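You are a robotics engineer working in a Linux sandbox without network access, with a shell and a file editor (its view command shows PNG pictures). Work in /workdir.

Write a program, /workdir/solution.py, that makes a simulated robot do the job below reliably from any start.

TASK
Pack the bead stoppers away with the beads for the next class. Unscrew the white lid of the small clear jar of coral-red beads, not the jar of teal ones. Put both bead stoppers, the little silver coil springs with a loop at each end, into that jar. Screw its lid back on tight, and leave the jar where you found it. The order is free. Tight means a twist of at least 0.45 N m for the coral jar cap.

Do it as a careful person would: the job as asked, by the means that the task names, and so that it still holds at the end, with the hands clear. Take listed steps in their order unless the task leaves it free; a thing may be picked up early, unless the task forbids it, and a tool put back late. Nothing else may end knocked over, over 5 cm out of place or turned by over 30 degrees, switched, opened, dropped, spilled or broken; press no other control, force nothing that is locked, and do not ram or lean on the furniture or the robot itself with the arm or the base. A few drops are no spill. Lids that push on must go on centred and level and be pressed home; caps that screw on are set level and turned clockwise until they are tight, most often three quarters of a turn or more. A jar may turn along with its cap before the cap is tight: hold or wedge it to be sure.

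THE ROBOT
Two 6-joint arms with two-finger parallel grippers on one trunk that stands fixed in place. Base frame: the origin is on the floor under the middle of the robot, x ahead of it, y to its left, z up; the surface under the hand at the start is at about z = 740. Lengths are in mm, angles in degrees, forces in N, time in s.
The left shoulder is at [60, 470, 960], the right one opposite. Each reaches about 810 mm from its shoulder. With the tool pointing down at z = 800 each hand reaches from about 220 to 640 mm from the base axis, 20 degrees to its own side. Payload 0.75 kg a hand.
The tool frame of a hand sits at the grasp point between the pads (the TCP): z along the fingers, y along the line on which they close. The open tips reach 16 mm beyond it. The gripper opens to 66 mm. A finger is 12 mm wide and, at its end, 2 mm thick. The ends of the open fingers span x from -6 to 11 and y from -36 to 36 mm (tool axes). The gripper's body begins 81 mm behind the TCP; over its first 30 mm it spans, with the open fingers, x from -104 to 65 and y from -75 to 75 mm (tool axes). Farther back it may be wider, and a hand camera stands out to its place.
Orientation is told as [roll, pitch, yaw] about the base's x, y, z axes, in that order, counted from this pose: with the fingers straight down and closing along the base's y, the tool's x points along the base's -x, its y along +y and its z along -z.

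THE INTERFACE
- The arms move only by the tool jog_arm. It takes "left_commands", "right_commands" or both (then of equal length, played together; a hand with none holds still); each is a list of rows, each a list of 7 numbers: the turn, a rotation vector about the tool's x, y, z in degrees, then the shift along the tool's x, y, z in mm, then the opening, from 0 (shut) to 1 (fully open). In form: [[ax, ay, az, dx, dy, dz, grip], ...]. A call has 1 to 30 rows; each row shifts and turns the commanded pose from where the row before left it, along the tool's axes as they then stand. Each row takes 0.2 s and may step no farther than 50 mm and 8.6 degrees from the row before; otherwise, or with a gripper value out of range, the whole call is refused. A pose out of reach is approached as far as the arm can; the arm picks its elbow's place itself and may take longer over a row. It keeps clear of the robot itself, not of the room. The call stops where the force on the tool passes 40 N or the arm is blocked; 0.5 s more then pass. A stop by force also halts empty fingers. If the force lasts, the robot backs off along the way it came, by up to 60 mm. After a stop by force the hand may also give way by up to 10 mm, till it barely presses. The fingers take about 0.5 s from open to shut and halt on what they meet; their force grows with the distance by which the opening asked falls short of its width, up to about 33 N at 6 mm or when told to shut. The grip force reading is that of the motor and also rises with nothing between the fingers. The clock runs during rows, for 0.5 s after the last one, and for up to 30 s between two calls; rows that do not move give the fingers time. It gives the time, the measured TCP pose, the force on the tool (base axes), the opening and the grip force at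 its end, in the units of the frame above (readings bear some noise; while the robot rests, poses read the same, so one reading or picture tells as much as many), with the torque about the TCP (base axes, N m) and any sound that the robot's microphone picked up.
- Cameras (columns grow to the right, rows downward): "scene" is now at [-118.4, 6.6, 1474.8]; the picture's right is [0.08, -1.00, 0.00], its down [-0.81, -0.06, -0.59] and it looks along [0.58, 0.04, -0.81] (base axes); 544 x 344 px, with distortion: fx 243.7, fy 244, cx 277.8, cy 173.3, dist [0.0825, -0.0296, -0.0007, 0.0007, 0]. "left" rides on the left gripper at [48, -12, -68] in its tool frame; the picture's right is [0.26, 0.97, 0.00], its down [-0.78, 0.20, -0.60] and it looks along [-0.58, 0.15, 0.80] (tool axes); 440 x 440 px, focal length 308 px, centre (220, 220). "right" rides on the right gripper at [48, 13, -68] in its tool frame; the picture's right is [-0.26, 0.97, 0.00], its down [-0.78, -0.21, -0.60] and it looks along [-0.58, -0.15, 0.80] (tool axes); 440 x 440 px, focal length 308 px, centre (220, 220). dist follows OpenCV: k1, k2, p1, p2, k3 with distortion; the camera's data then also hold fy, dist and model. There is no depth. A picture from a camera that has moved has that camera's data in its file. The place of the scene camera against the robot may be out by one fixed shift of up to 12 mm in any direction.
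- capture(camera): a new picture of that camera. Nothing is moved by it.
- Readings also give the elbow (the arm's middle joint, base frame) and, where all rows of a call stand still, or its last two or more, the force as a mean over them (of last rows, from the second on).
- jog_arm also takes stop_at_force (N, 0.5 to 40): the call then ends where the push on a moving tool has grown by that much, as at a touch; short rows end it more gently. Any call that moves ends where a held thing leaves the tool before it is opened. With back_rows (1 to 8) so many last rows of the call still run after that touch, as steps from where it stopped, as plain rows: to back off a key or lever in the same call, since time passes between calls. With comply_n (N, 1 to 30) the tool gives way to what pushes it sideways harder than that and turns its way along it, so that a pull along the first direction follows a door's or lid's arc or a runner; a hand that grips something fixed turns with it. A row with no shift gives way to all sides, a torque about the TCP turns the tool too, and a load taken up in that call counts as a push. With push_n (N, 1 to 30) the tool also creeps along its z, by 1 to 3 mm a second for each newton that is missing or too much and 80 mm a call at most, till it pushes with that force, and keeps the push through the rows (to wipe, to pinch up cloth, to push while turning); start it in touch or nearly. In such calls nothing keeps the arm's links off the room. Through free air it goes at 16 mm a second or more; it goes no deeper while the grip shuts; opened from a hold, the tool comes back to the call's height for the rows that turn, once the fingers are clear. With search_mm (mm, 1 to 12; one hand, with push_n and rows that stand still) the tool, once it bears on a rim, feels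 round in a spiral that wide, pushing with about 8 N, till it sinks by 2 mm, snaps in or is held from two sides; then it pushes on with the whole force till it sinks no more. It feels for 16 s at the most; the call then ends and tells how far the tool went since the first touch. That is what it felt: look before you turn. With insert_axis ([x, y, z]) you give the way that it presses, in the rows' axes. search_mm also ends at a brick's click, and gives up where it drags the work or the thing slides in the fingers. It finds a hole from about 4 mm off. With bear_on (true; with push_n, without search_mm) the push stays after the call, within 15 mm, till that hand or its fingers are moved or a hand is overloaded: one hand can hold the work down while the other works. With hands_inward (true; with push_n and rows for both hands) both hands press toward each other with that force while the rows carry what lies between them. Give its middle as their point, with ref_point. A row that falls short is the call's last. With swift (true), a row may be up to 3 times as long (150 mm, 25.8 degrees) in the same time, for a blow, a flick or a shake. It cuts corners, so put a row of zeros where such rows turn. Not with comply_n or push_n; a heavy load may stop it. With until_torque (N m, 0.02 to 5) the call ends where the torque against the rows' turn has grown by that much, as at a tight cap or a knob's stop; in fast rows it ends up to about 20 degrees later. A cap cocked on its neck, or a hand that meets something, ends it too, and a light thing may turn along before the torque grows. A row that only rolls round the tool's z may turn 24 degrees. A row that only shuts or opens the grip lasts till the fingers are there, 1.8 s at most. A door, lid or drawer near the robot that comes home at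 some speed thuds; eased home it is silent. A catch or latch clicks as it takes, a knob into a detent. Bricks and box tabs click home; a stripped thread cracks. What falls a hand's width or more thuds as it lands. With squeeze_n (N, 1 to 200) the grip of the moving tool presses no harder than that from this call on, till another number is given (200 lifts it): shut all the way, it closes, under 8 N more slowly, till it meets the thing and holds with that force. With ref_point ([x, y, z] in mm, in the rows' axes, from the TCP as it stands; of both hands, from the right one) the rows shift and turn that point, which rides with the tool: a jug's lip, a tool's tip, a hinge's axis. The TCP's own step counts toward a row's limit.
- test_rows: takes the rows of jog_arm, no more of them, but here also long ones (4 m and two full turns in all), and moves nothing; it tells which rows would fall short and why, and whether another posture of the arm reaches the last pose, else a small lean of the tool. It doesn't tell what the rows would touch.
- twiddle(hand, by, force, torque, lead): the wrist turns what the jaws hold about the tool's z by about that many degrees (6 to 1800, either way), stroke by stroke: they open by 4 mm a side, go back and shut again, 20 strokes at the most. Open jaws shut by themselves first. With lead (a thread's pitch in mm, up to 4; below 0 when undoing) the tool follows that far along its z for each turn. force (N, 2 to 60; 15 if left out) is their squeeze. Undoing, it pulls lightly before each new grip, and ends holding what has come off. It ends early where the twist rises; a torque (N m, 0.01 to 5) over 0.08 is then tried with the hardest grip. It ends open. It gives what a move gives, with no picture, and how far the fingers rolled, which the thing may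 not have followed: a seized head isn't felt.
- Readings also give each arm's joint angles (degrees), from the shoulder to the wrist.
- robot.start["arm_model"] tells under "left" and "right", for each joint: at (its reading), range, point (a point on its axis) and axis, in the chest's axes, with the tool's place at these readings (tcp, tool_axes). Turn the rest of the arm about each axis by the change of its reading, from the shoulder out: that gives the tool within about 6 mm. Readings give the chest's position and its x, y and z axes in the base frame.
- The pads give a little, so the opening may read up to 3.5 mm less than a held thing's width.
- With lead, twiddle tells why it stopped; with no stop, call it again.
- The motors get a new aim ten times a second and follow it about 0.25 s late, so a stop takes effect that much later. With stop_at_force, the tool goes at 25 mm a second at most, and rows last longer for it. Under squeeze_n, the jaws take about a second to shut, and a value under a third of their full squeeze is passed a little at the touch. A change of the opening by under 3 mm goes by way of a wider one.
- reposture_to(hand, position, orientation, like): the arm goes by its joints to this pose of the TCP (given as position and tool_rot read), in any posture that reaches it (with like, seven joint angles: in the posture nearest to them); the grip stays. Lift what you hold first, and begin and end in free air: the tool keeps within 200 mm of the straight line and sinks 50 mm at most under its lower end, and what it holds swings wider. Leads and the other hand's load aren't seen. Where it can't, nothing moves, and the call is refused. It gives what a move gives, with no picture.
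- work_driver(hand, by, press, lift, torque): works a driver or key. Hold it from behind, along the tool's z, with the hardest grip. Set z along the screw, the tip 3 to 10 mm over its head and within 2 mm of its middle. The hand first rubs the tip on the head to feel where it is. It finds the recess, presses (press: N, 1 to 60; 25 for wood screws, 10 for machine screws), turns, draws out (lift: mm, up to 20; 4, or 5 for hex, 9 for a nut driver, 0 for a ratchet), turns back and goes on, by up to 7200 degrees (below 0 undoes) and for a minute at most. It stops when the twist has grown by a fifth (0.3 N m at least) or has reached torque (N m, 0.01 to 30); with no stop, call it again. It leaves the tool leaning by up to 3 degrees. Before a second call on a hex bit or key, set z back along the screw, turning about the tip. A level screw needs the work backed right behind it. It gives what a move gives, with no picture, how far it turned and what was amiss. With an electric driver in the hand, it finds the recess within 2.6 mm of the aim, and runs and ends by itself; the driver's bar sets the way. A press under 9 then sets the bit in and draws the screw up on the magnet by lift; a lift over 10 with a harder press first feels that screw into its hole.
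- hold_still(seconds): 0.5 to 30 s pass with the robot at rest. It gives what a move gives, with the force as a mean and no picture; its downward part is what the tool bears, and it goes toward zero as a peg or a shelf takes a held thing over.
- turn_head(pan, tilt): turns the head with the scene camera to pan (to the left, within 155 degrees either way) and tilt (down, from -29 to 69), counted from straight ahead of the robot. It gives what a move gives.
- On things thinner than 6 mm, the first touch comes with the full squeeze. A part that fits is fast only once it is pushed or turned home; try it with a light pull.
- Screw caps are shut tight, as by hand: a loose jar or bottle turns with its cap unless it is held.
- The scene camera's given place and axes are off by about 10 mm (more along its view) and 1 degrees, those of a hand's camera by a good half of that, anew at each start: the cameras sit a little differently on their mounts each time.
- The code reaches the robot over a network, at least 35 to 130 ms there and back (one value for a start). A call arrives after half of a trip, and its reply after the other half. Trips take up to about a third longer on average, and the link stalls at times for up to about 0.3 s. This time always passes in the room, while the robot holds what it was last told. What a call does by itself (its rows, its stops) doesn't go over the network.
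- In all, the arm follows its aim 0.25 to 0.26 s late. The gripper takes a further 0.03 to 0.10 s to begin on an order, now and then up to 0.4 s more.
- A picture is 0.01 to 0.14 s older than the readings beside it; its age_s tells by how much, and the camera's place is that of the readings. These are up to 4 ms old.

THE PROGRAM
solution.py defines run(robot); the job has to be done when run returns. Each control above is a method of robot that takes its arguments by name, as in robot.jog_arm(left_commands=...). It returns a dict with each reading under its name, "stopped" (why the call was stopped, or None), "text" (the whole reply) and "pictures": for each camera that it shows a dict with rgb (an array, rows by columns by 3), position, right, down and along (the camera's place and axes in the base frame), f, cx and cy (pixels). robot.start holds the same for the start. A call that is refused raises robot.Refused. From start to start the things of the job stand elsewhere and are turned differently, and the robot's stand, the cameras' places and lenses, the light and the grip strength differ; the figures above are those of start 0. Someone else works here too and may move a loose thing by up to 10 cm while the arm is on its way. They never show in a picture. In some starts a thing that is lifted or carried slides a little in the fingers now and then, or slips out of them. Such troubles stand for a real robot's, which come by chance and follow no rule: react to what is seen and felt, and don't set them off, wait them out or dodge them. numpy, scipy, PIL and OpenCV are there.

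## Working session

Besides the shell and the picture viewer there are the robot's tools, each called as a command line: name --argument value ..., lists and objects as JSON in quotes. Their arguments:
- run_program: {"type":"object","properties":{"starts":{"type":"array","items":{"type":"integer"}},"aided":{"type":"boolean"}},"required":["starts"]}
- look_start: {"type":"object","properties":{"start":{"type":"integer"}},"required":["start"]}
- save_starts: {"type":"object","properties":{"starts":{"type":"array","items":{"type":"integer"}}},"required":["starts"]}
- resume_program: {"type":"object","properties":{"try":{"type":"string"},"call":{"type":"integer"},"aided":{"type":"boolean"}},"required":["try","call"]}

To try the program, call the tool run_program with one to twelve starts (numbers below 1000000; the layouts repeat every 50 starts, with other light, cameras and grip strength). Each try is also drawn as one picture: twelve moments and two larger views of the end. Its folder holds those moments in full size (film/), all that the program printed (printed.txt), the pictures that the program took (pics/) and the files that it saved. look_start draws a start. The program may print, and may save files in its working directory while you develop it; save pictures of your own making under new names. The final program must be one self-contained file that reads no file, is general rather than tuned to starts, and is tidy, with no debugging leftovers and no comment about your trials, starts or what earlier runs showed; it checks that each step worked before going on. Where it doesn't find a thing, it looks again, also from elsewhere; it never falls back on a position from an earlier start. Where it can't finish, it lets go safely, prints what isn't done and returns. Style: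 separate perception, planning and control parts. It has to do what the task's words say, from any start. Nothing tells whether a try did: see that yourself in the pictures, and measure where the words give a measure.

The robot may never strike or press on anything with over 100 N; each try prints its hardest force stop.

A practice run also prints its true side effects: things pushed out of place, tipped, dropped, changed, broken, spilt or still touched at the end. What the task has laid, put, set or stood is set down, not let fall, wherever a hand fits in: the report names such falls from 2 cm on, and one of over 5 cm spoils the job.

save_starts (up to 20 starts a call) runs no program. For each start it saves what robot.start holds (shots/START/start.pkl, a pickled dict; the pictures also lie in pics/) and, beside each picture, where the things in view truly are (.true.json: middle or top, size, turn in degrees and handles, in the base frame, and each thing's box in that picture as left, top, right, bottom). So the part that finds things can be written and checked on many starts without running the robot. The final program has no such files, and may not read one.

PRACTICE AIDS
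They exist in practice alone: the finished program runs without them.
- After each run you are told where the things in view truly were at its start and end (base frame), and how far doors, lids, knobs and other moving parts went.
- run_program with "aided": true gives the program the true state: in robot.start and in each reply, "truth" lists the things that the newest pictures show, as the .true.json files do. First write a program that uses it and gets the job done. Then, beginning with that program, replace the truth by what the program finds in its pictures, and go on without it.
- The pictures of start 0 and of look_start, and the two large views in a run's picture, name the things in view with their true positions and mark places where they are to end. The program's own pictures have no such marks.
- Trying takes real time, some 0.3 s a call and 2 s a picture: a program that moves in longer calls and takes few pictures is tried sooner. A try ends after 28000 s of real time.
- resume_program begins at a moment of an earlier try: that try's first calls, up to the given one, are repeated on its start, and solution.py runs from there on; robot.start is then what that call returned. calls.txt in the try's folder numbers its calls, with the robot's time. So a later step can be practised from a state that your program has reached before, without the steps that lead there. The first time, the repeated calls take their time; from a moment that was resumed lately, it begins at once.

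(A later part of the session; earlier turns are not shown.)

run_program --starts '[4,9,15,22,31,37,43,48]' --aided true

```text
start 4: the program ran to its end; ended at 528 s after 287 calls; force stops 0; side effects: none; picture: runs/062_start4/film.png
truly, at the start (base frame, mm): coral bead jar middle [450.0, -150.0, 836.0], turned -90.0 degrees; spring bead stopper middle [474.0, 100.0, 745.0], turned -90.0 degrees; spring bead stopper middle [527.0, 52.0, 745.0], turned -24.0 degrees; coral jar cap middle [450.0, -150.0, 869.0], turned -90.0 degrees; acrylic block middle [450.0, -150.0, 770.0], turned -90.0 degrees; oval resin pendant middle [630.0, -170.0, 742.0], turned -90.0 degrees; round resin pendant middle [630.0, -110.0, 742.0], turned -90.0 degrees; silver band ring middle [600.0, 50.0, 742.0], turned -90.0 degrees
truly, at the end (base frame, mm): coral bead jar middle [451.0, -150.0, 836.0], turned -90.0 degrees; spring bead stopper middle [339.0, 24.0, 745.0], turned 124.0 degrees; spring bead stopper middle [498.0, -74.0, 745.0], turned -20.0 degrees; coral jar cap middle [451.0, -150.0, 869.0], turned -90.0 degrees; acrylic block middle [450.0, -150.0, 770.0], turned -90.0 degrees; tool drawer middle [504.0, 92.0, 637.0], slid to 0.0 (shut 0.0, open 340.0); round resin pendant middle [630.0, -110.0, 742.0], turned -90.0 degrees; repair dish middle [640.0, 160.0, 752.0], turned -90.0 degrees; silver bangle middle [670.0, 30.0, 743.0], turned -90.0 degrees; oval resin pendant middle [630.0, -170.0, 742.0], turned -90.0 degrees; bead dish middle [615.0, 310.0, 757.0], turned -90.0 degrees; bead scale tare button middle [599.0, -565.0, 759.0], slid to -0.0 (shut 0.0, open 2.0); hand mirror middle [685.0, -315.0, 746.0], turned 0.0 degrees
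truly, parts that move: packing drawer slides from 0 (shut) to 340 (open) mm: 0 at the start, 0 to 0 on the way, 0 at the end; tool drawer slides from 0 (shut) to 340 (open) mm: 0 at the start, 0 to 0 on the way, 0 at the end; bead scale tare button slides from 0 (shut) to 2 (open) mm: -0 at the start, -0 to -0 on the way, -0 at the end; lamp timer key slides from 0 (shut) to 2 (open) mm: -0 at the start, -0 to -0 on the way, -0 at the end; 10 dollar key slides from 0 (shut) to 2 (open) mm: -0 at the start, -0 to -0 on the way, -0 at the end; lamp tray slides from 0 (shut) to 100 (open) mm: 0 at the start, 0 to 0 on the way, 0 at the end; cleaner start key slides from 0 (shut) to 2 (open) mm: -0 at the start, -0 to -0 on the way, -0 at the end; turntable key slides from 0 (shut) to 2 (open) mm: -0 at the start, -0 to -0 on the way, -0 at the end
drop 0 ([8, 123, -91], -32, 0) left views 19+4 jar moved 0
drop 1 ([-21, 99, -91], -22, 0) left views 23+4 jar moved 0
drop 2 ([47, 76, -91], -20, 0) LOST views 27+23 jar moved 0
drop 3 ([-19, 142, -91], -126, 0) left views 54+4 jar moved 0
drop 4 ([-39, 173, -92], 141, 133) left views 58+4 jar moved 0
drop 5 ([-81, 123, -91], 139, 0) left views 62+4 jar moved 0
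Not done: the lid is untouched; 2 of 2 stoppers were not seen to go into the jar.

start 9: the program ran to its end; ended at 531 s after 292 calls; force stops 0; side effects: bead stopper on the floor; picture: runs/062_start9/film.png
truly, at the start (base frame, mm): coral bead jar middle [400.0, -150.0, 836.0], turned -90.0 degrees; spring bead stopper middle [373.0, 159.0, 745.0], turned -7.0 degrees; spring bead stopper middle [455.0, 160.0, 745.0], turned -15.0 degrees; coral jar cap middle [400.0, -150.0, 869.0], turned -90.0 degrees; acrylic block middle [400.0, -150.0, 770.0], turned -90.0 degrees; silver band ring middle [550.0, 50.0, 742.0], turned -90.0 degrees; silver signet ring middle [550.0, 10.0, 744.0], turned -90.0 degrees; repair dish middle [590.0, 160.0, 752.0], turned -90.0 degrees
truly, at the end (base frame, mm): coral bead jar middle [401.0, -149.0, 836.0], turned -89.0 degrees; bead scale tare button middle [549.0, -565.0, 759.0], slid to -0.0 (shut 0.0, open 2.0); coral jar cap middle [401.0, -149.0, 869.0], turned -89.0 degrees; bead scale middle [635.0, -510.0, 749.0], turned -90.0 degrees; 10 dollar key middle [568.0, -654.0, 761.0], slid to -0.0 (shut 0.0, open 2.0); acrylic block middle [400.0, -150.0, 770.0], turned -90.0 degrees; coin middle [525.0, -655.0, 741.0], turned -90.0 degrees; coin middle [525.0, -690.0, 741.0], turned -90.0 degrees; reader OK key middle [568.0, -724.0, 761.0], slid to -0.0 (shut 0.0, open 2.0); card reader middle [629.0, -690.0, 750.0], turned -90.0 degrees; coin middle [525.0, -725.0, 741.0], turned -90.0 degrees; silver signet ring middle [550.0, 10.0, 744.0], turned -90.0 degrees; hand mirror middle [635.0, -315.0, 746.0], turned 0.0 degrees; packing drawer middle [454.0, -437.0, 637.0], slid to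 0.0 (shut 0.0, open 340.0); tool drawer middle [454.0, 92.0, 637.0], slid to 0.0 (shut 0.0, open 340.0); rubber stamp middle [810.0, -560.0, 779.0], turned -90.0 degrees
truly, parts that move: packing drawer slides from 0 (shut) to 340 (open) mm: 0 at the start, 0 to 0 on the way, 0 at the end; tool drawer slides from 0 (shut) to 340 (open) mm: 0 at the start, 0 to 0 on the way, 0 at the end; bead scale tare button slides from 0 (shut) to 2 (open) mm: -0 at the start, -0 to -0 on the way, -0 at the end; cleaner start key slides from 0 (shut) to 2 (open) mm: -0 at the start, -0 to -0 on the way, -0 at the end; lamp timer key slides from 0 (shut) to 2 (open) mm: -0 at the start, -0 to -0 on the way, -0 at the end; lamp tray slides from 0 (shut) to 100 (open) mm: 0 at the start, 0 to 0 on the way, 0 at the end; turntable plate turns from 0 (shut) to 360 (open) degrees: -0 at the start, -0 to -0 on the way, -0 at the end; turntable key slides from 0 (shut) to 2 (open) mm: -0 at the start, -0 to -0 on the way, -0 at the end
drop 0 ([-68, 276, -91], 146, 0) left views 20+9 jar moved 0
drop 1 ([-41, 187, -91], 128, 0) left views 29+4 jar moved 0
drop 2 ([-78, 139, -91], 31, 0) left views 33+4 jar moved 0
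drop 3 ([-11, 91, -91], -65, 0) left views 37+4 jar moved 0
drop 4 ([-27, 58, -91], 138, 0) left views 41+12 jar moved 0
drop 5 ([-58, 100, -91], 120, 0) left views 53+4 jar moved 0
Not done: the lid is untouched; 2 of 2 stoppers were not seen to go into the jar.

start 15: the program ran to its end; ended at 548 s after 296 calls; force stops 0; side effects: none; picture: runs/062_start15/film.png
truly, at the start (base frame, mm): coral bead jar middle [400.0, -100.0, 836.0], turned -90.0 degrees; spring bead stopper middle [351.0, 234.0, 745.0], turned -6.0 degrees; spring bead stopper middle [421.0, 141.0, 745.0], turned 39.0 degrees; coral jar cap middle [400.0, -100.0, 869.0], turned -90.0 degrees; acrylic block middle [400.0, -100.0, 770.0], turned -90.0 degrees
truly, at the end (base frame, mm): coral bead jar middle [400.0, -102.0, 836.0], turned -90.0 degrees; spring bead stopper middle [437.0, -42.0, 745.0], turned -131.0 degrees; spring bead stopper middle [299.0, 95.0, 745.0], turned -55.0 degrees; coral jar cap middle [400.0, -102.0, 869.0], turned -90.0 degrees; acrylic block middle [400.0, -100.0, 770.0], turned -90.0 degrees; tool drawer middle [454.0, 142.0, 637.0], slid to 0.0 (shut 0.0, open 340.0); repair dish middle [590.0, 210.0, 752.0], turned -90.0 degrees; round resin pendant middle [580.0, -60.0, 742.0], turned -90.0 degrees; oval resin pendant middle [580.0, -120.0, 742.0], turned -90.0 degrees; bead dish middle [565.0, 360.0, 757.0], turned -90.0 degrees
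truly, parts that move: bead scale tare button slides from 0 (shut) to 2 (open) mm: -0 at the start, -0 to -0 on the way, -0 at the end; tool drawer slides from 0 (shut) to 340 (open) mm: 0 at the start, 0 to 0 on the way, 0 at the end; packing drawer slides from 0 (shut) to 340 (open) mm: 0 at the start, 0 to 0 on the way, 0 at the end; lamp timer key slides from 0 (shut) to 2 (open) mm: -0 at the start, -0 to -0 on the way, -0 at the end; lamp tray slides from 0 (shut) to 100 (open) mm: 0 at the start, 0 to 0 on the way, 0 at the end; cleaner start key slides from 0 (shut) to 2 (open) mm: -0 at the start, -0 to -0 on the way, -0 at the end; 10 dollar key slides from 0 (shut) to 2 (open) mm: -0 at the start, -0 to -0 on the way, -0 at the end; 25 dollar key slides from 0 (shut) to 2 (open) mm: -0 at the start, -0 to -0 on the way, -0 at the end
drop 0 ([-23, 190, -88], -24, 90) left views 20+4 jar moved 0
drop 1 ([-22, 193, -88], -26, 90) left views 24+4 jar moved 0
drop 2 ([37, 181, -91], -33, 0) left views 28+4 jar moved 0
drop 3 ([36, 178, -91], -33, 0) left views 32+4 jar moved 0
drop 4 ([20, 132, -91], -45, 0) left views 36+4 jar moved 0
drop 5 ([37, 60, -91], -131, 0) LOST views 40+23 jar moved 0
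Not done: the lid is untouched; 2 of 2 stoppers were not seen to go into the jar.

start 22: the program ran to its end; ended at 451 s after 251 calls; force stops 0; side effects: none; picture: runs/062_start22/film.png
truly, at the start (base frame, mm): coral bead jar middle [400.0, -150.0, 836.0], turned -90.0 degrees; spring bead stopper middle [307.0, 143.0, 745.0], turned -41.0 degrees; spring bead stopper middle [426.0, 81.0, 745.0], turned 135.0 degrees; coral jar cap middle [400.0, -150.0, 869.0], turned -90.0 degrees; acrylic block middle [400.0, -150.0, 770.0], turned -90.0 degrees; silver band ring middle [550.0, 50.0, 742.0], turned -90.0 degrees; silver signet ring middle [550.0, 10.0, 744.0], turned -90.0 degrees; repair dish middle [590.0, 160.0, 752.0], turned -90.0 degrees
truly, at the end (base frame, mm): coral bead jar middle [400.0, -150.0, 836.0], turned -89.0 degrees; spring bead stopper middle [307.0, 34.0, 745.0], turned -64.0 degrees; coral jar cap middle [400.0, -150.0, 869.0], turned -89.0 degrees; acrylic block middle [400.0, -150.0, 770.0], turned -90.0 degrees; hand mirror middle [635.0, -315.0, 746.0], turned 0.0 degrees; bead scale middle [635.0, -510.0, 749.0], turned -90.0 degrees; oval resin pendant middle [580.0, -170.0, 742.0], turned -90.0 degrees; silver band ring middle [550.0, 50.0, 742.0], turned -90.0 degrees; silver signet ring middle [550.0, 10.0, 744.0], turned -90.0 degrees; packing drawer middle [454.0, -437.0, 637.0], slid to 0.0 (shut 0.0, open 340.0); tool drawer middle [454.0, 92.0, 637.0], slid to 0.0 (shut 0.0, open 340.0); round resin pendant middle [580.0, -110.0, 742.0], turned -90.0 degrees; 10 dollar key middle [568.0, -654.0, 761.0], slid to -0.0 (shut 0.0, open 2.0); coin middle [525.0, -655.0, 741.0],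 turned -90.0 degrees; repair dish middle [590.0, 160.0, 752.0], turned -90.0 degrees; 25 dollar key middle [568.0, -676.0, 761.0], slid to -0.0 (shut 0.0, open 2.0)
truly, parts that move: tool drawer slides from 0 (shut) to 340 (open) mm: 0 at the start, 0 to 0 on the way, 0 at the end; cleaner start key slides from 0 (shut) to 2 (open) mm: -0 at the start, -0 to -0 on the way, -0 at the end; bead scale tare button slides from 0 (shut) to 2 (open) mm: -0 at the start, -0 to -0 on the way, -0 at the end; packing drawer slides from 0 (shut) to 340 (open) mm: 0 at the start, 0 to 0 on the way, 0 at the end; lamp timer key slides from 0 (shut) to 2 (open) mm: -0 at the start, -0 to -0 on the way, -0 at the end; lamp tray slides from 0 (shut) to 100 (open) mm: 0 at the start, 0 to 0 on the way, 0 at the end; turntable key slides from 0 (shut) to 2 (open) mm: -0 at the start, -0 to -0 on the way, -0 at the end; 10 dollar key slides from 0 (shut) to 2 (open) mm: -0 at the start, -0 to -0 on the way, -0 at the end
drop 0 ([-83, 139, -88], -30, 90) left views 22+4 jar moved 0
drop 1 ([-83, 139, -88], -30, 90) left views 26+4 jar moved 0
drop 2 ([-83, 139, -88], -30, 90) left views 30+4 jar moved 0
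drop 3 ([-83, 139, -88], -30, 90) left views 34+4 jar moved 0
drop 4 ([-83, 139, -88], -30, 90) left views 38+4 jar moved 0
drop 5 ([-11, 122, -91], 9, 0) left views 42+4 jar moved 0
Not done: the lid is untouched; 2 of 2 stoppers were not seen to go into the jar.

start 31: the program ran to its end; ended at 397 s after 229 calls; force stops 0; side effects: none; picture: runs/062_start31/film.png
truly, at the start (base frame, mm): coral bead jar middle [450.0, -150.0, 836.0], turned -90.0 degrees; spring bead stopper middle [454.0, 67.0, 745.0], turned -89.0 degrees; spring bead stopper middle [481.0, 126.0, 745.0], turned 91.0 degrees; coral jar cap middle [450.0, -150.0, 869.0], turned -90.0 degrees; acrylic block middle [450.0, -150.0, 770.0], turned -90.0 degrees
truly, at the end (base frame, mm): coral bead jar middle [450.0, -150.0, 836.0], turned -90.0 degrees; spring bead stopper middle [468.0, -54.0, 745.0], turned -156.0 degrees; spring bead stopper middle [352.0, 33.0, 745.0], turned 122.0 degrees; coral jar cap middle [450.0, -150.0, 869.0], turned -90.0 degrees; acrylic block middle [450.0, -150.0, 770.0], turned -90.0 degrees; hand mirror middle [685.0, -315.0, 746.0], turned 0.0 degrees; bead scale middle [685.0, -510.0, 749.0], turned -90.0 degrees; oval resin pendant middle [630.0, -170.0, 742.0], turned -90.0 degrees; silver signet ring middle [600.0, 10.0, 744.0], turned -90.0 degrees; silver band ring middle [600.0, 50.0, 742.0], turned -90.0 degrees; packing drawer middle [504.0, -437.0, 637.0], slid to 0.0 (shut 0.0, open 340.0); tool drawer middle [504.0, 92.0, 637.0], slid to 0.0 (shut 0.0, open 340.0); round resin pendant middle [630.0, -110.0, 742.0], turned -90.0 degrees; coin middle [575.0, -655.0, 741.0], turned -90.0 degrees; repair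 dish middle [640.0, 160.0, 752.0], turned -90.0 degrees; silver bangle middle [670.0, 30.0, 743.0], turned -90.0 degrees
truly, parts that move: tool drawer slides from 0 (shut) to 340 (open) mm: 0 at the start, 0 to 0 on the way, 0 at the end; cleaner start key slides from 0 (shut) to 2 (open) mm: -0 at the start, -0 to -0 on the way, -0 at the end; packing drawer slides from 0 (shut) to 340 (open) mm: 0 at the start, 0 to 0 on the way, 0 at the end; bead scale tare button slides from 0 (shut) to 2 (open) mm: -0 at the start, -0 to -0 on the way, -0 at the end; lamp timer key slides from 0 (shut) to 2 (open) mm: -0 at the start, -0 to -0 on the way, -0 at the end; lamp tray slides from 0 (shut) to 100 (open) mm: 0 at the start, 0 to 0 on the way, 0 at the end; turntable key slides from 0 (shut) to 2 (open) mm: -0 at the start, -0 to -0 on the way, -0 at the end; 10 dollar key slides from 0 (shut) to 2 (open) mm: -0 at the start, -0 to -0 on the way, -0 at the end
drop 0 ([61, 136, -91], -89, 0) left views 23+4 jar moved 0
drop 1 ([61, 136, -91], -89, 0) left views 27+4 jar moved 0
drop 2 ([61, 136, -91], -89, 0) left views 31+4 jar moved 0
drop 3 ([18, 96, -91], -156, 0) left views 35+4 jar moved 0
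drop 4 ([18, 96, -91], -156, 0) left views 39+4 jar moved 0
drop 5 ([18, 96, -91], -156, 0) left views 43+4 jar moved 0
Not done: the lid is untouched; 2 of 2 stoppers were not seen to go into the jar.

start 37: the program ran to its end; ended at 582 s after 318 calls; force stops 0; side effects: none; picture: runs/062_start37/film.png
truly, at the start (base frame, mm): coral bead jar middle [450.0, -150.0, 836.0], turned -90.0 degrees; spring bead stopper middle [451.0, 30.0, 745.0], turned -173.0 degrees; spring bead stopper middle [537.0, 106.0, 745.0], turned 83.0 degrees; coral jar cap middle [450.0, -150.0, 869.0], turned -90.0 degrees; acrylic block middle [450.0, -150.0, 770.0], turned -90.0 degrees; oval resin pendant middle [630.0, -170.0, 742.0], turned -90.0 degrees; round resin pendant middle [630.0, -110.0, 742.0], turned -90.0 degrees
truly, at the end (base frame, mm): coral bead jar middle [448.0, -150.0, 836.0], turned -90.0 degrees; spring bead stopper middle [405.0, -120.0, 745.0], turned 109.0 degrees; spring bead stopper middle [357.0, 32.0, 745.0], turned -59.0 degrees; coral jar cap middle [448.0, -150.0, 869.0], turned -90.0 degrees; acrylic block middle [450.0, -150.0, 770.0], turned -90.0 degrees; silver band ring middle [600.0, 50.0, 742.0], turned -90.0 degrees; silver signet ring middle [600.0, 10.0, 744.0], turned -90.0 degrees; tool drawer middle [504.0, 92.0, 637.0], slid to 0.0 (shut 0.0, open 340.0); repair dish middle [640.0, 160.0, 752.0], turned -90.0 degrees; round resin pendant middle [630.0, -110.0, 742.0], turned -90.0 degrees; silver bangle middle [670.0, 30.0, 743.0], turned -90.0 degrees; oval resin pendant middle [630.0, -170.0, 742.0], turned -90.0 degrees; bead dish middle [615.0, 310.0, 757.0], turned -90.0 degrees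; bead scale tare button middle [599.0, -565.0, 759.0], slid to -0.0 (shut 0.0, open 2.0); hand mirror middle [685.0, -315.0, 746.0], turned 0.0 degrees; packing drawer middle [504.0, -437.0, 637.0], slid to 0.0 (shut 0.0, open 340.0)
truly, parts that move: packing drawer slides from 0 (shut) to 340 (open) mm: 0 at the start, 0 to 0 on the way, 0 at the end; tool drawer slides from 0 (shut) to 340 (open) mm: 0 at the start, 0 to 0 on the way, 0 at the end; bead scale tare button slides from 0 (shut) to 2 (open) mm: -0 at the start, -0 to -0 on the way, -0 at the end; lamp timer key slides from 0 (shut) to 2 (open) mm: -0 at the start, -0 to -0 on the way, -0 at the end; lamp tray slides from 0 (shut) to 100 (open) mm: 0 at the start, 0 to 0 on the way, 0 at the end; cleaner start key slides from 0 (shut) to 2 (open) mm: -0 at the start, -0 to -0 on the way, -0 at the end; turntable plate turns from 0 (shut) to 360 (open) degrees: -0 at the start, -0 to -0 on the way, -0 at the end; turntable key slides from 0 (shut) to 2 (open) mm: -0 at the start, -0 to -0 on the way, -0 at the end
drop 0 ([-8, 139, -92], 19, 133) left views 20+4 jar moved 0
drop 1 ([16, 110, -92], 94, 133) left views 24+4 jar moved 0
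drop 2 ([-57, 54, -91], 53, 0) LOST views 28+26 jar moved 0
drop 3 ([44, 166, -91], 108, 0) left views 58+4 jar moved 0
drop 4 ([10, 116, -91], 142, 0) left views 62+4 jar moved 0
drop 5 ([-22, 77, -91], 86, 0) left views 66+4 jar moved 0
Not done: the lid is untouched; 2 of 2 stoppers were not seen to go into the jar.

start 43: the program ran to its end; ended at 1007 s after 546 calls; force stops 0; side effects: none; picture: runs/062_start43/film.png
truly, at the start (base frame, mm): coral bead jar middle [350.0, -200.0, 836.0], turned -90.0 degrees; spring bead stopper middle [239.0, 15.0, 745.0], turned 23.0 degrees; spring bead stopper middle [396.0, 98.0, 745.0], turned 12.0 degrees; coral jar cap middle [350.0, -200.0, 869.0], turned -90.0 degrees; acrylic block middle [350.0, -200.0, 770.0], turned -90.0 degrees; silver band ring middle [500.0, 0.0, 742.0], turned -90.0 degrees; silver signet ring middle [500.0, -40.0, 744.0], turned -90.0 degrees; repair dish middle [540.0, 110.0, 752.0], turned -90.0 degrees; silver bangle middle [570.0, -20.0, 743.0], turned -90.0 degrees; round resin pendant middle [530.0, -160.0, 742.0], turned -90.0 degrees; bead dish middle [515.0, 260.0, 757.0], turned -90.0 degrees
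truly, at the end (base frame, mm): coral bead jar middle [351.0, -199.0, 836.0], turned -90.0 degrees; spring bead stopper middle [247.0, -24.0, 745.0], turned 107.0 degrees; spring bead stopper middle [321.0, -119.0, 744.0], turned 153.0 degrees; coral jar cap middle [351.0, -199.0, 869.0], turned -90.0 degrees; acrylic block middle [350.0, -200.0, 770.0], turned -90.0 degrees; silver signet ring middle [500.0, -40.0, 744.0], turned -90.0 degrees; silver band ring middle [500.0, 0.0, 742.0], turned -90.0 degrees; round resin pendant middle [530.0, -160.0, 742.0], turned -90.0 degrees; repair dish middle [540.0, 110.0, 752.0], turned -90.0 degrees; silver bangle middle [570.0, -20.0, 743.0], turned -90.0 degrees; oval resin pendant middle [532.0, -220.0, 742.0], turned -88.0 degrees; bead dish middle [515.0, 260.0, 757.0], turned -90.0 degrees
truly, parts that move: cleaner start key slides from 0 (shut) to 2 (open) mm: -0 at the start, -0 to -0 on the way, -0 at the end; lamp timer key slides from 0 (shut) to 2 (open) mm: -0 at the start, -0 to -0 on the way, -0 at the end; lamp tray slides from 0 (shut) to 100 (open) mm: 0 at the start, 0 to 0 on the way, 0 at the end; turntable key slides from 0 (shut) to 2 (open) mm: -0 at the start, -0 to -0 on the way, -0 at the end; turntable plate turns from 0 (shut) to 360 (open) degrees: -0 at the start, -0 to -0 on the way, -0 at the end; cleaner lid turns from 0 (shut) to 100 (open) degrees: -0 at the start, -0 to -0 on the way, -0 at the end; bead scale tare button slides from 0 (shut) to 2 (open) mm: -0 at the start, -0 to -0 on the way, -0 at the end; 10 dollar key slides from 0 (shut) to 2 (open) mm: -0 at the start, -0 to -0 on the way, -0 at the end
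drop 0 ([29, 178, -91], -77, 0) left views 19+6 jar moved 0
drop 1 ([146, -35, -92], -15, 133) right views 25+25 jar moved 0
drop 2 ([-32, 80, -92], 162, 133) LOST views 50+48 jar moved 0
drop 3 ([-54, 116, -91], 50, 0) left views 102+6 jar moved 0
drop 4 ([-63, 116, -91], -74, 0) left views 108+4 jar moved 0
drop 5 ([-87, 87, -92], -105, 133) left views 112+4 jar moved 0
Not done: the lid is untouched; 2 of 2 stoppers were not seen to go into the jar.

start 48: the program ran to its end; ended at 394 s after 225 calls; force stops 0; side effects: none; picture: runs/062_start48/film.png
truly, at the start (base frame, mm): coral bead jar middle [400.0, -150.0, 836.0], turned -90.0 degrees; spring bead stopper middle [441.0, 157.0, 745.0], turned -99.0 degrees; spring bead stopper middle [493.0, 127.0, 745.0], turned 20.0 degrees; coral jar cap middle [400.0, -150.0, 869.0], turned -90.0 degrees; acrylic block middle [400.0, -150.0, 770.0], turned -90.0 degrees; silver band ring middle [550.0, 50.0, 742.0], turned -90.0 degrees; silver signet ring middle [550.0, 10.0, 744.0], turned -90.0 degrees; repair dish middle [590.0, 160.0, 752.0], turned -90.0 degrees
truly, at the end (base frame, mm): coral bead jar middle [402.0, -150.0, 836.0], turned -87.0 degrees; spring bead stopper middle [302.0, 33.0, 745.0], turned -60.0 degrees; coral jar cap middle [402.0, -150.0, 869.0], turned -87.0 degrees; acrylic block middle [400.0, -150.0, 770.0], turned -90.0 degrees; hand mirror middle [635.0, -315.0, 746.0], turned 0.0 degrees; bead scale middle [635.0, -510.0, 749.0], turned -90.0 degrees; oval resin pendant middle [580.0, -170.0, 742.0], turned -90.0 degrees; silver band ring middle [550.0, 50.0, 742.0], turned -90.0 degrees; packing drawer middle [454.0, -437.0, 637.0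], slid to 0.0 (shut 0.0, open 340.0); tool drawer middle [454.0, 92.0, 637.0], slid to 0.0 (shut 0.0, open 340.0); round resin pendant middle [580.0, -110.0, 742.0], turned -90.0 degrees; coin middle [525.0, -655.0, 741.0], turned -90.0 degrees; repair dish middle [590.0, 160.0, 752.0], turned -90.0 degrees; coin middle [525.0, -690.0, 741.0], turned -90.0 degrees; card reader middle [629.0, -690.0, 750.0], turned -90.0 degrees; rubber stamp middle [810.0, -560.0, 779.0], turned -90.0 degrees
truly, parts that move: tool drawer slides from 0 (shut) to 340 (open) mm: 0 at the start, 0 to 0 on the way, 0 at the end; cleaner start key slides from 0 (shut) to 2 (open) mm: -0 at the start, -0 to -0 on the way, -0 at the end; bead scale tare button slides from 0 (shut) to 2 (open) mm: -0 at the start, -0 to -0 on the way, -0 at the end; packing drawer slides from 0 (shut) to 340 (open) mm: 0 at the start, 0 to 0 on the way, 0 at the end; lamp timer key slides from 0 (shut) to 2 (open) mm: -0 at the start, -0 to -0 on the way, -0 at the end; lamp tray slides from 0 (shut) to 100 (open) mm: 0 at the start, 0 to 0 on the way, 0 at the end; turntable key slides from 0 (shut) to 2 (open) mm: -0 at the start, -0 to -0 on the way, -0 at the end; 10 dollar key slides from 0 (shut) to 2 (open) mm: -0 at the start, -0 to -0 on the way, -0 at the end
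drop 0 ([-25, 100, -91], -65, 0) left views 20+4 jar moved 0
drop 1 ([-30, 87, -91], -67, 0) left views 24+4 jar moved 0
drop 2 ([-2, 55, -91], -96, 0) left views 28+4 jar moved 0
drop 3 ([-23, 53, -91], -90, 0) left views 32+4 jar moved 0
drop 4 ([-42, 59, -91], -100, 0) left views 36+4 jar moved 0
drop 5 ([-48, 59, -91], -81, 0) left views 40+4 jar moved 0
Not done: the lid is untouched; 2 of 2 stoppers were not seen to go into the jar.
```

```bash
cd /workdir && ./build.sh src/50_task.py >/dev/null; f(){ awk -v n="$2" '$0 ~ "## DROP "n" " {p=1} p{print} p&&/## OUTCOME/{exit}' runs/062_start$1/trace.txt | grep -v "settle<" | cut -c1-230; }; echo "=== 4"; f 4 2 | head -40; echo "=== 15"; f 15 5 | head -24; echo "=== 37"; f 37 2 | head -40; echo "=== 43"; f 43 2 | head -70
```

```text
=== 4
## DROP 2 [399.  -73.6 918.3]
231 note st[491.4 -83.8 744.6] h338 r15 s0.147 op 66.2/66.4 v27  
231 draw_nearer [491.4 -83.8 744.6] op 66.2/66.4 v27  
231 try_for  op 66.2/66.4 v27  
236 note st[492.8 -81.1 744.6] h338 r15 s0.155 op 66.2/66.4 v28  
236 draw_nearer [492.8 -81.1 744.6] op 66.2/66.4 v28  
236 try_for  op 66.2/66.4 v28  
240 note st[492.6 -81.2 744.6] h338 r15 s0.150 op 66.2/66.4 v29  
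240 draw_nearer [492.6 -81.2 744.6] op 66.2/66.4 v29  
240 try_for  op 66.2/66.4 v29  
244 note st[492.1 -81.  744.6] h338 r15 s0.145 op 66.2/66.4 v30  
244 draw_nearer [492.1 -81.  744.6] op 66.2/66.4 v30  
244 try_for  op 66.2/66.4 v30  
248 note  op 66.2/66.4 v31  
252 note  op 66.2/66.4 v32  
258 note  op 66.2/66.4 v33  
264 note  op 66.2/66.4 v34  
268 note  op 66.2/66.4 v35  
272 note  op 66.2/66.4 v36  
276 note  op 66.2/66.4 v37  
279 note  op 66.2/66.4 v38  
279 fetch  op 66.2/66.4 v38  
294 note st[495.3 -80.8 744.6] h342 r15 s0.136 op 66.2/66.4 v39  
294 draw_nearer [495.3 -80.8 744.6] op 66.2/66.4 v39  
294 try_for  op 66.2/66.4 v39  
298 note st[495.4 -81.3 744.6] h342 r15 s0.138 op 66.2/66.4 v40  
298 draw_nearer [495.4 -81.3 744.6] op 66.2/66.4 v40  
298 try_for  op 66.2/66.4 v40  
301 note st[495.4 -81.2 744.6] h342 r15 s0.141 op 66.2/66.4 v41  
301 draw_nearer [495.4 -81.2 744.6] op 66.2/66.4 v41  
301 try_for  op 66.2/66.4 v41  
305 note st[495.2 -81.1 744.6] h342 r15 s0.145 op 66.2/66.4 v42  
305 draw_nearer [495.2 -81.1 744.6] op 66.2/66.4 v42  
305 try_for  op 66.2/66.4 v42  
311 note  op 66.2/66.4 v43  
317 note  op 66.2/66.4 v44  
321 note  op 66.2/66.4 v45  
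326 note  op 66.2/66.4 v46  
330 note  op 66.2/66.4 v47  
333 note  op 66.2/66.4 v48  
=== 15
## DROP 5 [371.5 -36.4 937.7]
369 note st[431.2 -52.8 744.6] h225 r15 s0.124 op 66.3/66.0 v40  
369 draw_nearer [431.2 -52.8 744.6] op 66.3/66.0 v40  
369 try_for  op 66.3/66.0 v40  
372 note st[431.8 -49.1 744.6] h225 r15 s0.154 op 66.3/66.0 v41  
372 draw_nearer [431.8 -49.1 744.6] op 66.3/66.0 v41  
372 try_for  op 66.3/66.0 v41  
376 note st[431.5 -49.3 744.6] h225 r15 s0.147 op 66.3/66.0 v42  
376 draw_nearer [431.5 -49.3 744.6] op 66.3/66.0 v42  
376 try_for  op 66.3/66.0 v42  
379 note st[431.8 -49.7 744.6] h225 r15 s0.151 op 66.3/66.0 v43  
379 draw_nearer [431.8 -49.7 744.6] op 66.3/66.0 v43  
379 try_for  op 66.3/66.0 v43  
383 note  op 66.3/66.0 v44  
386 note  op 66.3/66.0 v45  
390 note  op 66.3/66.0 v46  
395 note  op 66.3/66.0 v47  
399 note  op 66.3/66.0 v48  
402 note  op 66.3/66.0 v49  
410 note  op 66.3/66.0 v50  
414 note  op 66.3/66.0 v51  
414 fetch  op 66.3/66.0 v51  
430 note st[432.8 -35.1 744.6] h229 r15 s0.098 op 66.3/66.0 v52  
430 draw_nearer [432.8 -35.1 744.6] op 66.3/66.0 v52  
=== 37
## DROP 2 [418.5 -73.3 849.8]
226 note st[394.  -97.8 744.6] h52 r15 s0.163 op 65.6/66.2 v28  
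   track st[389.8 -93.  749.3] h52 r15 s0.203 [14.1  0.7 63.4] v29
   track st[390.7 -94.7 746.6] h52 r15 s0.184 [10.5  1.  36.6] v30
   track st[391.1 -94.7 746.5] h52 r15 s0.172 [10.7  1.  23.2] v31
   !! left 249.5 stopped in row 2 (left hand): the held thing left the tool; the commanded pose is now the  F[-1.7, 1.9, 2.4] T[0.03, -0.05, -0.01] q[60.1 56.  66.  -2.3 22.1  2.3]
   ## left opening 24.3 -> 8.5 at 250.5 pos [388.5, -95.1, 757.2]
   ## left opening 8.5 -> 0.0 at 251.5 pos [388.5, -95.2, 757.2]
252 pinch st[391.1 -94.7 746.5] h52 r15 s0.172 op 0.0/66.2 v31  
259 draw_nearer [388.5 -95.2 744.6] op 66.1/66.2 v31  
259 try_for  op 66.1/66.2 v31  
    reposture left 258.7 -> 259.5 moved [-0.   0.1  0.2 -0.1 -0.4 -0. ]
262 note st[ 408.7 -119.3  744.6] h108 r15 s0.178 op 66.1/66.2 v32  
262 draw_nearer [ 408.7 -119.3  744.6] op 66.1/66.2 v32  
262 try_for  op 66.1/66.2 v32  
266 note st[ 408.7 -119.5  744.6] h108 r15 s0.183 op 66.1/66.2 v33  
266 draw_nearer [ 408.7 -119.5  744.6] op 66.1/66.2 v33  
266 try_for  op 66.1/66.2 v33  
270 note st[ 408.4 -119.1  744.6] h108 r15 s0.180 op 66.1/66.2 v34  
270 draw_nearer [ 408.4 -119.1  744.6] op 66.1/66.2 v34  
270 try_for  op 66.1/66.2 v34  
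274 note st[ 408.1 -118.6  744.6] h108 r15 s0.180 op 66.1/66.2 v35  
274 draw_nearer [ 408.1 -118.6  744.6] op 66.1/66.2 v35  
274 try_for  op 66.1/66.2 v35  
277 note  op 66.1/66.2 v36  
281 note  op 66.1/66.2 v37  
287 note  op 66.1/66.2 v38  
291 note  op 66.1/66.2 v39  
296 note  op 66.1/66.2 v40  
299 note  op 66.1/66.2 v41  
303 note  op 66.1/66.2 v42  
307 note  op 66.1/66.2 v43  
307 fetch  op 66.1/66.2 v43  
321 note st[ 402.9 -118.6  744.6] h289 r195 s0.120 op 66.1/66.2 v44  
321 draw_nearer [ 402.9 -118.6  744.6] op 66.1/66.2 v44  
321 try_for  op 66.1/66.2 v44  
325 note st[ 403.  -118.4  744.6] h289 r195 s0.121 op 66.1/66.2 v45  
325 draw_nearer [ 403.  -118.4  744.6] op 66.1/66.2 v45  
325 try_for  op 66.1/66.2 v45  
328 note st[ 403.2 -118.3  744.6] h288 r195 s0.122 op 66.1/66.2 v46  
=== 43
## DROP 2 [ 286.5 -100.1  877.1]
409 note st[ 329.4 -118.2  744.6] h345 r242 s0.112 op 66.1/66.0 v50  
   !! left 420.1 left hand out of reach, approached as far as the arm can F[-0.2, 3.4, 4.5] T[0.39, 0.09, 0.26] q[  76.5   55.8   53.9  -34.    57.7 -102.9]
   !! left 421.0 left hand out of reach, approached as far as the arm can F[-0.1, 3.6, 5.4] T[0.35, 0.12, 0.27] q[  76.5   55.9   53.9  -34.1   57.7 -102.8]
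   track st[ 319.6 -120.3  747.3] h343 r242 s0.125 [-13.8   6.4  66.1] v51
   !! left 425.0 left hand out of reach, approached as far as the arm can F[-4.5, 16.9, 3.8] T[-0.2, -0.1, -0.15] q[  76.6   56.2   53.8  -34.4   57.8 -102.4]
   !! left 425.9 left hand out of reach, approached as far as the arm can F[-3.6, 15.9, 3.7] T[-0.18, -0.1, -0.13] q[  76.6   56.2   53.8  -34.4   57.7 -102.4]
   track st[ 320.4 -121.2  745.2] h163 r242 s0.131 [-12.8   7.   66.7] v52
   !! left 428.3 left hand out of reach, approached as far as the arm can F[-2.8, 13.4, 3.9] T[-0.18, -0.06, -0.12] q[  76.6   56.3   53.7  -34.4   57.7 -102.4]
   !! left 429.2 left hand out of reach, approached as far as the arm can F[-2.6, 13.3, 3.3] T[-0.17, -0.09, -0.08] q[  76.6   56.2   53.7  -34.3   57.8 -102.4]
   track st[ 319.9 -121.   747.5] h163 r242 s0.133 [-11.9   6.7  64.6] v53
   !! left 431.2 left hand out of reach, approached as far as the arm can F[-6.7, 22.6, 5.4] T[0.35, 0.17, 0.29] q[  76.5   56.7   52.9  -34.6   57.3 -102.6]
   !! left 432.3 left hand out of reach, approached as far as the arm can F[-5.3, 17.0, 4.9] T[0.41, 0.06, 0.23] q[  76.1   57.4   51.1  -34.4   56.9 -103.5]
   !! left 433.5 left hand out of reach, approached as far as the arm can F[-5.6, 18.6, 4.4] T[0.41, 0.0, 0.27] q[  75.9   58.3   49.5  -34.6   56.8 -103.4]
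   !! left 434.4 left hand out of reach, approached as far as the arm can F[-5.3, 17.5, 3.7] T[0.42, -0.04, 0.2] q[  75.9   58.3   49.4  -34.6   56.8 -103.4]
438 pinch st[ 319.9 -121.   747.5] h163 r242 s0.133 op 0.0/66.0 v53  
443 pick  op 65.9/66.0 v53  ead jar[351, -199, 836]y-90t0 jar cap[351, -199, 869]y-90t0 stopper[239, 15, 745]y23t0 stopper[319, -119, 744]y162t133
443 try_for  op 65.9/66.0 v53  
    reposture left 442.7 -> 443.6 moved [ 0.  -0.   0.1 -0.1  0.1  0. ]
450 note st[ 327.1 -119.2  744.6] h345 r242 s0.120 op 65.9/66.0 v54  
   !! left 459.6 left hand out of reach, approached as far as the arm can F[-0.7, -0.5, 5.2] T[0.34, 0.06, 0.32] q[ 78.4  53.9  57.2 -40.7  55.9 -96.3]
   !! left 460.5 left hand out of reach, approached as far as the arm can F[-0.8, 1.7, 4.5] T[0.33, 0.11, 0.26] q[ 78.4  54.   57.3 -40.7  55.9 -96.3]
   track st[ 319.9 -120.8  748.5] h343 r242 s0.116 [-22.7   0.1  76.9] v55
   !! left 464.2 left hand out of reach, approached as far as the arm can F[-2.6, 12.0, 4.1] T[-0.07, -0.03, -0.08] q[ 78.4  54.1  57.3 -40.7  55.9 -96.3]
   !! left 465.0 left hand out of reach, approached as far as the arm can F[-3.4, 23.3, 3.0] T[-0.33, 0.17, -0.2] q[ 78.4  54.3  57.2 -41.1  55.8 -96.1]
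   track st[ 320.1 -121.6  752.2] h178 r105 s0.110 [-19.1   1.4  71.8] v56
   !! left 466.9 left hand out of reach, approached as far as the arm can F[-5.0, 25.2, 2.4] T[-0.33, -0.09, -0.33] q[ 78.2  56.7  52.3 -41.   57.9 -95.2]
   !! left 467.9 left hand out of reach, approached as far as the arm can F[-5.9, 27.8, 3.3] T[-0.29, -0.13, -0.32] q[ 77.9  59.5  46.7 -40.4  61.1 -94.6]
   track st[ 320.  -123.7  745.7] h180 r105 s0.060 [-38.   -8.   69.3] v57
   !! left 470.2 left hand out of reach, approached as far as the arm can F[-0.9, 3.3, 3.7] T[0.28, 0.05, 0.18] q[ 77.9  62.   41.7 -39.9  63.7 -93.6]
   !! left 471.5 left hand out of reach, approached as far as the arm can F[-6.1, 31.0, 3.3] T[-0.31, -0.12, -0.33] q[ 77.8  64.4  36.9 -39.6  66.1 -93.5]
   !! left 473.0 left hand out of reach, approached as far as the arm can F[-2.6, 9.3, 4.8] T[0.2, 0.1, 0.14] q[ 77.8  65.5  34.5 -39.4  66.9 -92.9]
   !! left 473.9 left hand out of reach, approached as far as the arm can F[-2.5, 8.5, 3.8] T[0.2, 0.06, 0.16] q[ 77.8  65.5  34.5 -39.4  66.9 -92.9]
477 pinch st[ 320.  -123.7  745.7] h180 r105 s0.060 op 0.2/66.0 v57  
482 pick  op 66.1/66.0 v57  ead jar[351, -199, 836]y-90t0 jar cap[351, -199, 869]y-90t0 stopper[239, 15, 745]y23t0 stopper[319, -119, 744]y162t133
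482 try_for  op 66.1/66.0 v57  
    reposture left 482.1 -> 483.1 moved [-0.  -0.1 -0.1  0.   0.1  0. ]
489 note st[ 327.2 -120.   744.6] h345 r242 s0.098 op 66.1/66.0 v58  
   !! left 498.5 left hand out of reach, approached as far as the arm can F[-0.3, -0.4, 5.4] T[0.31, 0.1, 0.31] q[ 78.3  53.8  57.3 -40.7  56.5 -96.7]
   !! left 499.4 left hand out of reach, approached as far as the arm can F[-0.8, 0.7, 4.8] T[0.34, 0.09, 0.33] q[ 78.3  53.7  57.4 -40.7  56.3 -96.7]
   track st[ 320.4 -121.1  747.6] h343 r242 s0.119 [-23.8   2.8  79. ] v59
   !! left 503.6 left hand out of reach, approached as far as the arm can F[-2.8, 10.7, 3.6] T[0.31, -0.07, 0.24] q[ 78.4  53.9  57.5 -40.7  56.2 -96.9]
   !! left 504.4 left hand out of reach, approached as far as the arm can F[0.7, -4.0, 4.3] T[0.32, 0.06, 0.34] q[ 78.3  54.   57.4 -41.1  55.9 -96.1]
   track st[ 320.4 -121.5  747.7] h163 r242 s0.114 [-23.8   1.9  77.1] v60
   !! left 506.1 left hand out of reach, approached as far as the arm can F[0.9, -3.3, 4.3] T[0.27, 0.06, 0.3] q[ 78.3  54.   57.5 -41.2  55.9 -96.2]
   !! left 507.0 left hand out of reach, approached as far as the arm can F[0.0, -2.2, 4.1] T[0.29, 0.09, 0.29] q[ 78.3  54.   57.5 -41.2  55.8 -96.1]
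   track st[ 320.8 -121.2  747.7] h343 r242 s0.121 [-22.9   2.   76.7] v61
   !! left 508.9 left hand out of reach, approached as far as the arm can F[-4.2, 24.0, 4.5] T[-0.01, 0.03, 0.02] q[ 78.3  54.4  57.  -41.4  55.5 -96.5]
   !! left 509.7 left hand out of reach, approached as far as the arm can F[-4.7, 21.8, 4.1] T[0.02, -0.01, 0.02] q[ 78.3  54.5  56.9 -41.4  55.5 -96.5]
   !! left 511.0 left hand out of reach, approached as far as the arm can F[-4.2, 13.0, 4.8] T[0.33, 0.1, 0.33] q[ 77.9  55.2  55.3 -41.7  54.8 -96.4]
   !! left 511.9 left hand out of reach, approached as far as the arm can F[-3.0, 12.1, 4.2] T[0.28, 0.1, 0.34] q[ 77.9  55.3  55.2 -41.7  54.8 -96.4]
515 pinch st[ 320.8 -121.2  747.7] h343 r242 s0.121 op 0.3/66.0 v61  
520 pick  op 66.1/66.0 v61  ead jar[351, -199, 836]y-90t0 jar cap[351, -199, 869]y-90t0 stopper[239, 15, 745]y23t0 stopper[319, -119, 744]y162t133
520 try_for  op 66.1/66.0 v61  
    reposture left 520.0 -> 520.9 moved [ 0. -0. -0.  0.  0. -0.]
527 note st[ 326.8 -119.4  744.6] h345 r242 s0.108 op 66.1/66.0 v62  
   !! left 536.3 left hand out of reach, approached as far as the arm can F[0.5, -4.2, 5.7] T[0.35, 0.11, 0.31] q[ 78.5  53.6  57.8 -41.2  55.8 -95.8]
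   !! left 537.2 left hand out of reach, approached as far as the arm can F[-0.2, -3.4, 5.6] T[0.32, 0.1, 0.29] q[ 78.5  53.6  57.9 -41.3  55.7 -95.8]
   track st[ 320.8 -122.7  747.7] h178 r105 s0.118 [-23.5   2.3  79.5] v63
   !! left 541.0 left hand out of reach, approached as far as the arm can F[-2.6, 10.5, 4.8] T[0.02, 0.12, 0.0] q[ 78.4  53.7  58.1 -41.3  55.6 -95.8]
   !! left 542.0 left hand out of reach, approached as far as the arm can F[-3.8, 23.7, 4.1] T[-0.33, 0.19, -0.27] q[ 78.5  54.8  56.4 -41.4  56.5 -95. ]
   track st[ 320.3 -120.9  749.4] h163 r242 s0.109 [-22.1   0.5  73.5] v64
   !! left 544.0 left hand out of reach, approached as far as the arm can F[-3.8, 21.5, 3.3] T[-0.3, 0.1, -0.25] q[ 78.4  54.8  56.2 -41.3  56.6 -95. ]
   !! left 544.9 left hand out of reach, approached as far as the arm can F[-2.6, 11.4, 4.7] T[0.26, 0.09, 0.25] q[ 78.5  55.2  55.5 -41.4  56.9 -95. ]
   track st[ 319.9 -122.   751.5] h180 r105 s0.103 [-22.7  -0.   71.3] v65
   !! left 546.8 left hand out of reach, approached as far as the arm can F[-5.3, 26.3, 2.1] T[-0.29, -0.07, -0.31] q[ 78.2  57.8  50.1 -41.   59.2 -94.4]
   !! left 547.9 left hand out of reach, approached as far as the arm can F[-6.2, 28.7, 3.2] T[-0.36, 0.15, -0.3] q[ 78.2  59.9  46.  -40.8  61.3 -92.8]
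   !! left 549.4 left hand out of reach, approached as far as the arm can F[-6.5, 30.9, 3.2] T[-0.35, -0.12, -0.29] q[ 78.   62.8  40.2 -40.3  64.3 -92.6]
   !! left 550.2 left hand out of reach, approached as far as the arm can F[-6.8, 28.6, 2.5] T[-0.35, -0.12, -0.27] q[ 78.   62.8  40.1 -40.3  64.3 -92.6]
554 pinch st[ 319.9 -122.   751.5] h180 r105 s0.103 op 0.0/66.0 v65  
```

```bash
cd /workdir && grep -v "settle<" runs/062_start9/trace.txt | cut -c1-260 | head -90
```

```text
    reposture left 0.0 -> 1.3 moved [ 0.   0.2  0.  -0.  -0.  -0. ]
    reposture right 1.3 -> 2.5 moved [ 0.   0.1 -0.  -0.1  0.   0. ]
2 note st[354.4 161.7 744.6] h-4 r15 s0.135 st[432.4 168.3 744.6] h348 r15 s0.129 op 66.0/65.9 v0  
13 find [ 396.2 -141.6  869.5] op 66.0/65.9 v1  
21 see_lid lid[ 419.1 -137.9  867.9] ax[5.1 2.4] s0.99 op 66.0/65.9 v3  
21 go_beside lid[ 416.7 -139.1  869.3] ax[0. 0.] s0.99 op 66.0/65.9 v3  
30 mark_front  op 66.0/65.9 v4  
38 mark_mouth  op 66.0/65.9 v6  
45 see_lid lid[ 416.7 -139.4  868.9] ax[ 0.4 -0.2] s1.00 op 66.0/65.9 v8  
45 go_beside lid[ 416.5 -139.3  869.6] ax[ 0. -0.] s1.00 op 66.0/65.9 v8  
48 see_lid lid[ 414.1 -141.3  870.1] ax[0.3 0.1] s0.98 op 66.0/65.9 v9  
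52 see_lid lid[ 412.7 -142.1  870.1] ax[0.  0.1] s0.96 op 66.0/65.9 v10  
55 clasp  op 51.9/65.9 v10  
55 see_lid lid[ 412.8 -141.8  870.2] ax[ 0.2 -0. ] s0.96 op 51.9/65.9 v11  
55 hold_closed  op 51.9/65.9 v12  ead jar[400, -150, 836]y-90t0 jar cap[400, -150, 869]y-90t0
60 see_lid lid[ 399.7 -149.7  869.3] ax[ 0.2 -1. ] s1.00 op 51.9/65.9 v13  
68 see_lid lid[ 399.7 -151.5  869.8] ax[1.  0.5] s0.98 op 51.9/65.9 v14  
77 see_lid lid[ 399.8 -151.3  870.2] ax[1.  1.2] s0.99 op 51.9/65.9 v15  
80 grip_lid lid[ 399.8 -151.3  870.2] ax[1.  1.2] s0.99 op 51.9/59.1 v15  
80 take_hold  op 51.9/59.1 v15  
99 note st[385.2 167.  744.6] h180 r195 s0.137 op 65.9/65.8 v16  
   track st[377.1 157.7 753.6] h-2 r15 s0.190 [ 12.2 -10.1  66. ] v17
   track st[373.  157.4 755.1] h0 r15 s0.180 [ 6.6 -0.2 35.6] v18
   track st[372.  157.4 754.9] h-2 r15 s0.167 [ 3.7  0.5 25.5] v19
   ## left opening 15.1 -> 14.1 at 130.9 pos [372.0, 157.9, 758.4]
131 pinch st[372.  157.4 754.9] h-2 r15 s0.167 op 14.1/65.8 v19  
134 pick mid[-0.  -0.  11.4] op 14.0/65.8 v19  ead jar[401, -149, 836]y-90t0 jar cap[401, -149, 869]y-90t0 stopper[371, 157, 791]y-7t3 stopper[455, 160, 745]y-15t0
134 try_for mid[-0.  -0.  11.4] op 14.0/65.8 v19  
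134 fetch mid[-0.  -0.  11.4] op 14.0/65.8 v19  
    reposture left 134.3 -> 135.1 moved [ 0.  -0.   0.  -0.1 -0.1  0.1]
   low way 17 rows clearance 56 [370.3 157.9 805.1]
   !! left 137.4 stopped in row 8 (left hand): the held thing left the tool; the commanded pose is now the  F[6.5, -9.0, -2.3] T[-0.2, -0.12, 0.06] q[48.6 37.4 84.2  7.3 52.7 22.8]
   ## left opening 14.0 -> 0.5 at 137.4 pos [379.6, 77.7, 807.8]
## DROP 0 [364.  -55.2 893.4]
    reposture left 141.1 -> 141.9 moved [-0.  -0.1  0.1  0.1  0.3 -0.1]
147 note  op 65.9/65.8 v20  
151 note  op 65.9/65.8 v21  
156 note  op 65.9/65.8 v22  
162 note  op 65.9/65.8 v23  
166 note  op 65.9/65.8 v24  
171 note st[339.2 142.1 744.6] h330 r105 s0.123 op 65.9/65.8 v25  
   track st[336.1 134.3 757.4] h152 r15 s0.186 [-0.2 -9.  59.5] v26
   track st[334.3 133.7 755. ] h154 r15 s0.157 [ 3.5 -2.3 39.6] v27
   track st[332.8 133.2 755.3] h154 r15 s0.144 [ 3.4 -0.7 25.5] v28
194 pinch st[332.8 133.2 755.3] h154 r15 s0.144 op 14.4/65.8 v28  
197 pick mid[ 2.8  0.  11.4] op 14.4/65.8 v28  ead jar[401, -149, 836]y-90t0 jar cap[401, -149, 869]y-90t0 stopper[333, 128, 788]y147t0
197 try_for mid[ 2.8  0.  11.4] op 14.4/65.8 v28  
197 fetch mid[ 2.8  0.  11.4] op 14.4/65.8 v28  
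## OUTCOME drop 0 ([-68, 276, -91], 146, 0) left views 20+9 jar moved 0
    reposture left 197.4 -> 198.3 moved [ 0. -0. -0. -0.  0.  0.]
   low way 16 rows clearance 56 [333.6 130.  802.9]
   ## left opening 14.4 -> 29.4 at 202.8 pos [355.4, -84.9, 933.5]
## DROP 1 [355.7  12.4 826.2]
208 note st[371.9  50.6 744.6] h315 r195 s0.151 op 65.7/65.8 v29  
   track st[364.6  43.8 753. ] h313 r195 s0.165 [ 6.  -9.7 64.9] v30
   track st[363.5  43.8 752.8] h135 r15 s0.144 [ 3.2 -2.2 38.4] v31
   track st[361.2  44.3 754.5] h135 r15 s0.145 [ 4.7 -1.3 24.2] v32
236 pinch st[361.2  44.3 754.5] h135 r15 s0.145 op 8.2/65.8 v32  
240 pick mid[ 4.6  0.  11.4] op 8.2/65.8 v32  ead jar[401, -149, 836]y-90t0 jar cap[401, -149, 869]y-90t0 stopper[360, 36, 788]y130t3
240 try_for mid[ 4.6  0.  11.4] op 8.2/65.8 v32  
240 fetch mid[ 4.6  0.  11.4] op 8.2/65.8 v32  
## OUTCOME drop 1 ([-41, 187, -91], 128, 0) left views 29+4 jar moved 0
    reposture left 239.9 -> 240.7 moved [ 0. -0.  0.  0. -0. -0.]
   low way 7 rows clearance 43 [363.2  39.4 804. ]
   ## left opening 8.2 -> 29.2 at 243.4 pos [355.3, -84.5, 934.5]
   ## sound 243.4 ['heard: thud']
## DROP 2 [358.6 -67.  915.1]
248 note st[332.3  -5.6 744.6] h214 r105 s0.088 op 66.2/65.8 v33  
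   track st[330.1  -7.1 752.4] h35 r15 s0.171 [-0.6  0.6 63.4] v34
   track st[328.7  -7.5 752.3] h38 r15 s0.139 [ 1.1 -1.6 37.7] v35
   track st[328.1  -7.7 751.7] h36 r15 s0.128 [ 1.8 -0.  25.5] v36
275 pinch st[328.1  -7.7 751.7] h36 r15 s0.128 op 14.6/65.8 v36  
279 pick mid[ 3.1  0.  11.4] op 14.6/65.8 v36  ead jar[401, -149, 836]y-90t0 jar cap[401, -149, 869]y-90t0 stopper[325, -14, 791]y31t0
279 try_for mid[ 3.1  0.  11.4] op 14.6/65.8 v36  
279 fetch mid[ 3.1  0.  11.4] op 14.6/65.8 v36  
## OUTCOME drop 2 ([-78, 139, -91], 31, 0) left views 33+4 jar moved 0
    reposture left 278.6 -> 279.4 moved [ 0.  -0.   0.  -0.  -0.1  0. ]
   low way 15 rows clearance 48 [326.5 -11.  805.2]
   ## left opening 14.6 -> 29.2 at 283.9 pos [356.1, -85.4, 931.6]
   ## sound 283.9 ['heard: thud']
## DROP 3 [346.4 -60.3 890.8]
289 note st[402.3 -46.  744.6] h300 r15 s0.136 op 66.0/65.8 v37  
   track st[395.8 -54.4 755.5] h300 r15 s0.191 [ 5.6  9.2 63.2] v38
   track st[393.1 -55.8 754. ] h302 r15 s0.168 [-4.1  2.3 37.8] v39
   track st[392.8 -55.8 754.2] h302 r15 s0.166 [ 0.6  0.1 22.9] v40
   ## left opening 15.1 -> 14.3 at 322.9 pos [392.6, -48.6, 759.7]
323 pinch st[392.8 -55.8 754.2] h302 r15 s0.166 op 14.3/65.8 v40  
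326 pick mid[ 2.3  0.  11.6] op 14.1/65.8 v40  ead jar[401, -149, 836]y-90t0 jar cap[401, -149, 869]y-90t0 stopper[389, -52, 786]y-63t10
326 try_for mid[ 2.3  0.  11.6] op 14.1/65.8 v40  
326 fetch mid[ 2.3  0.  11.6] op 14.1/65.8 v40  
```

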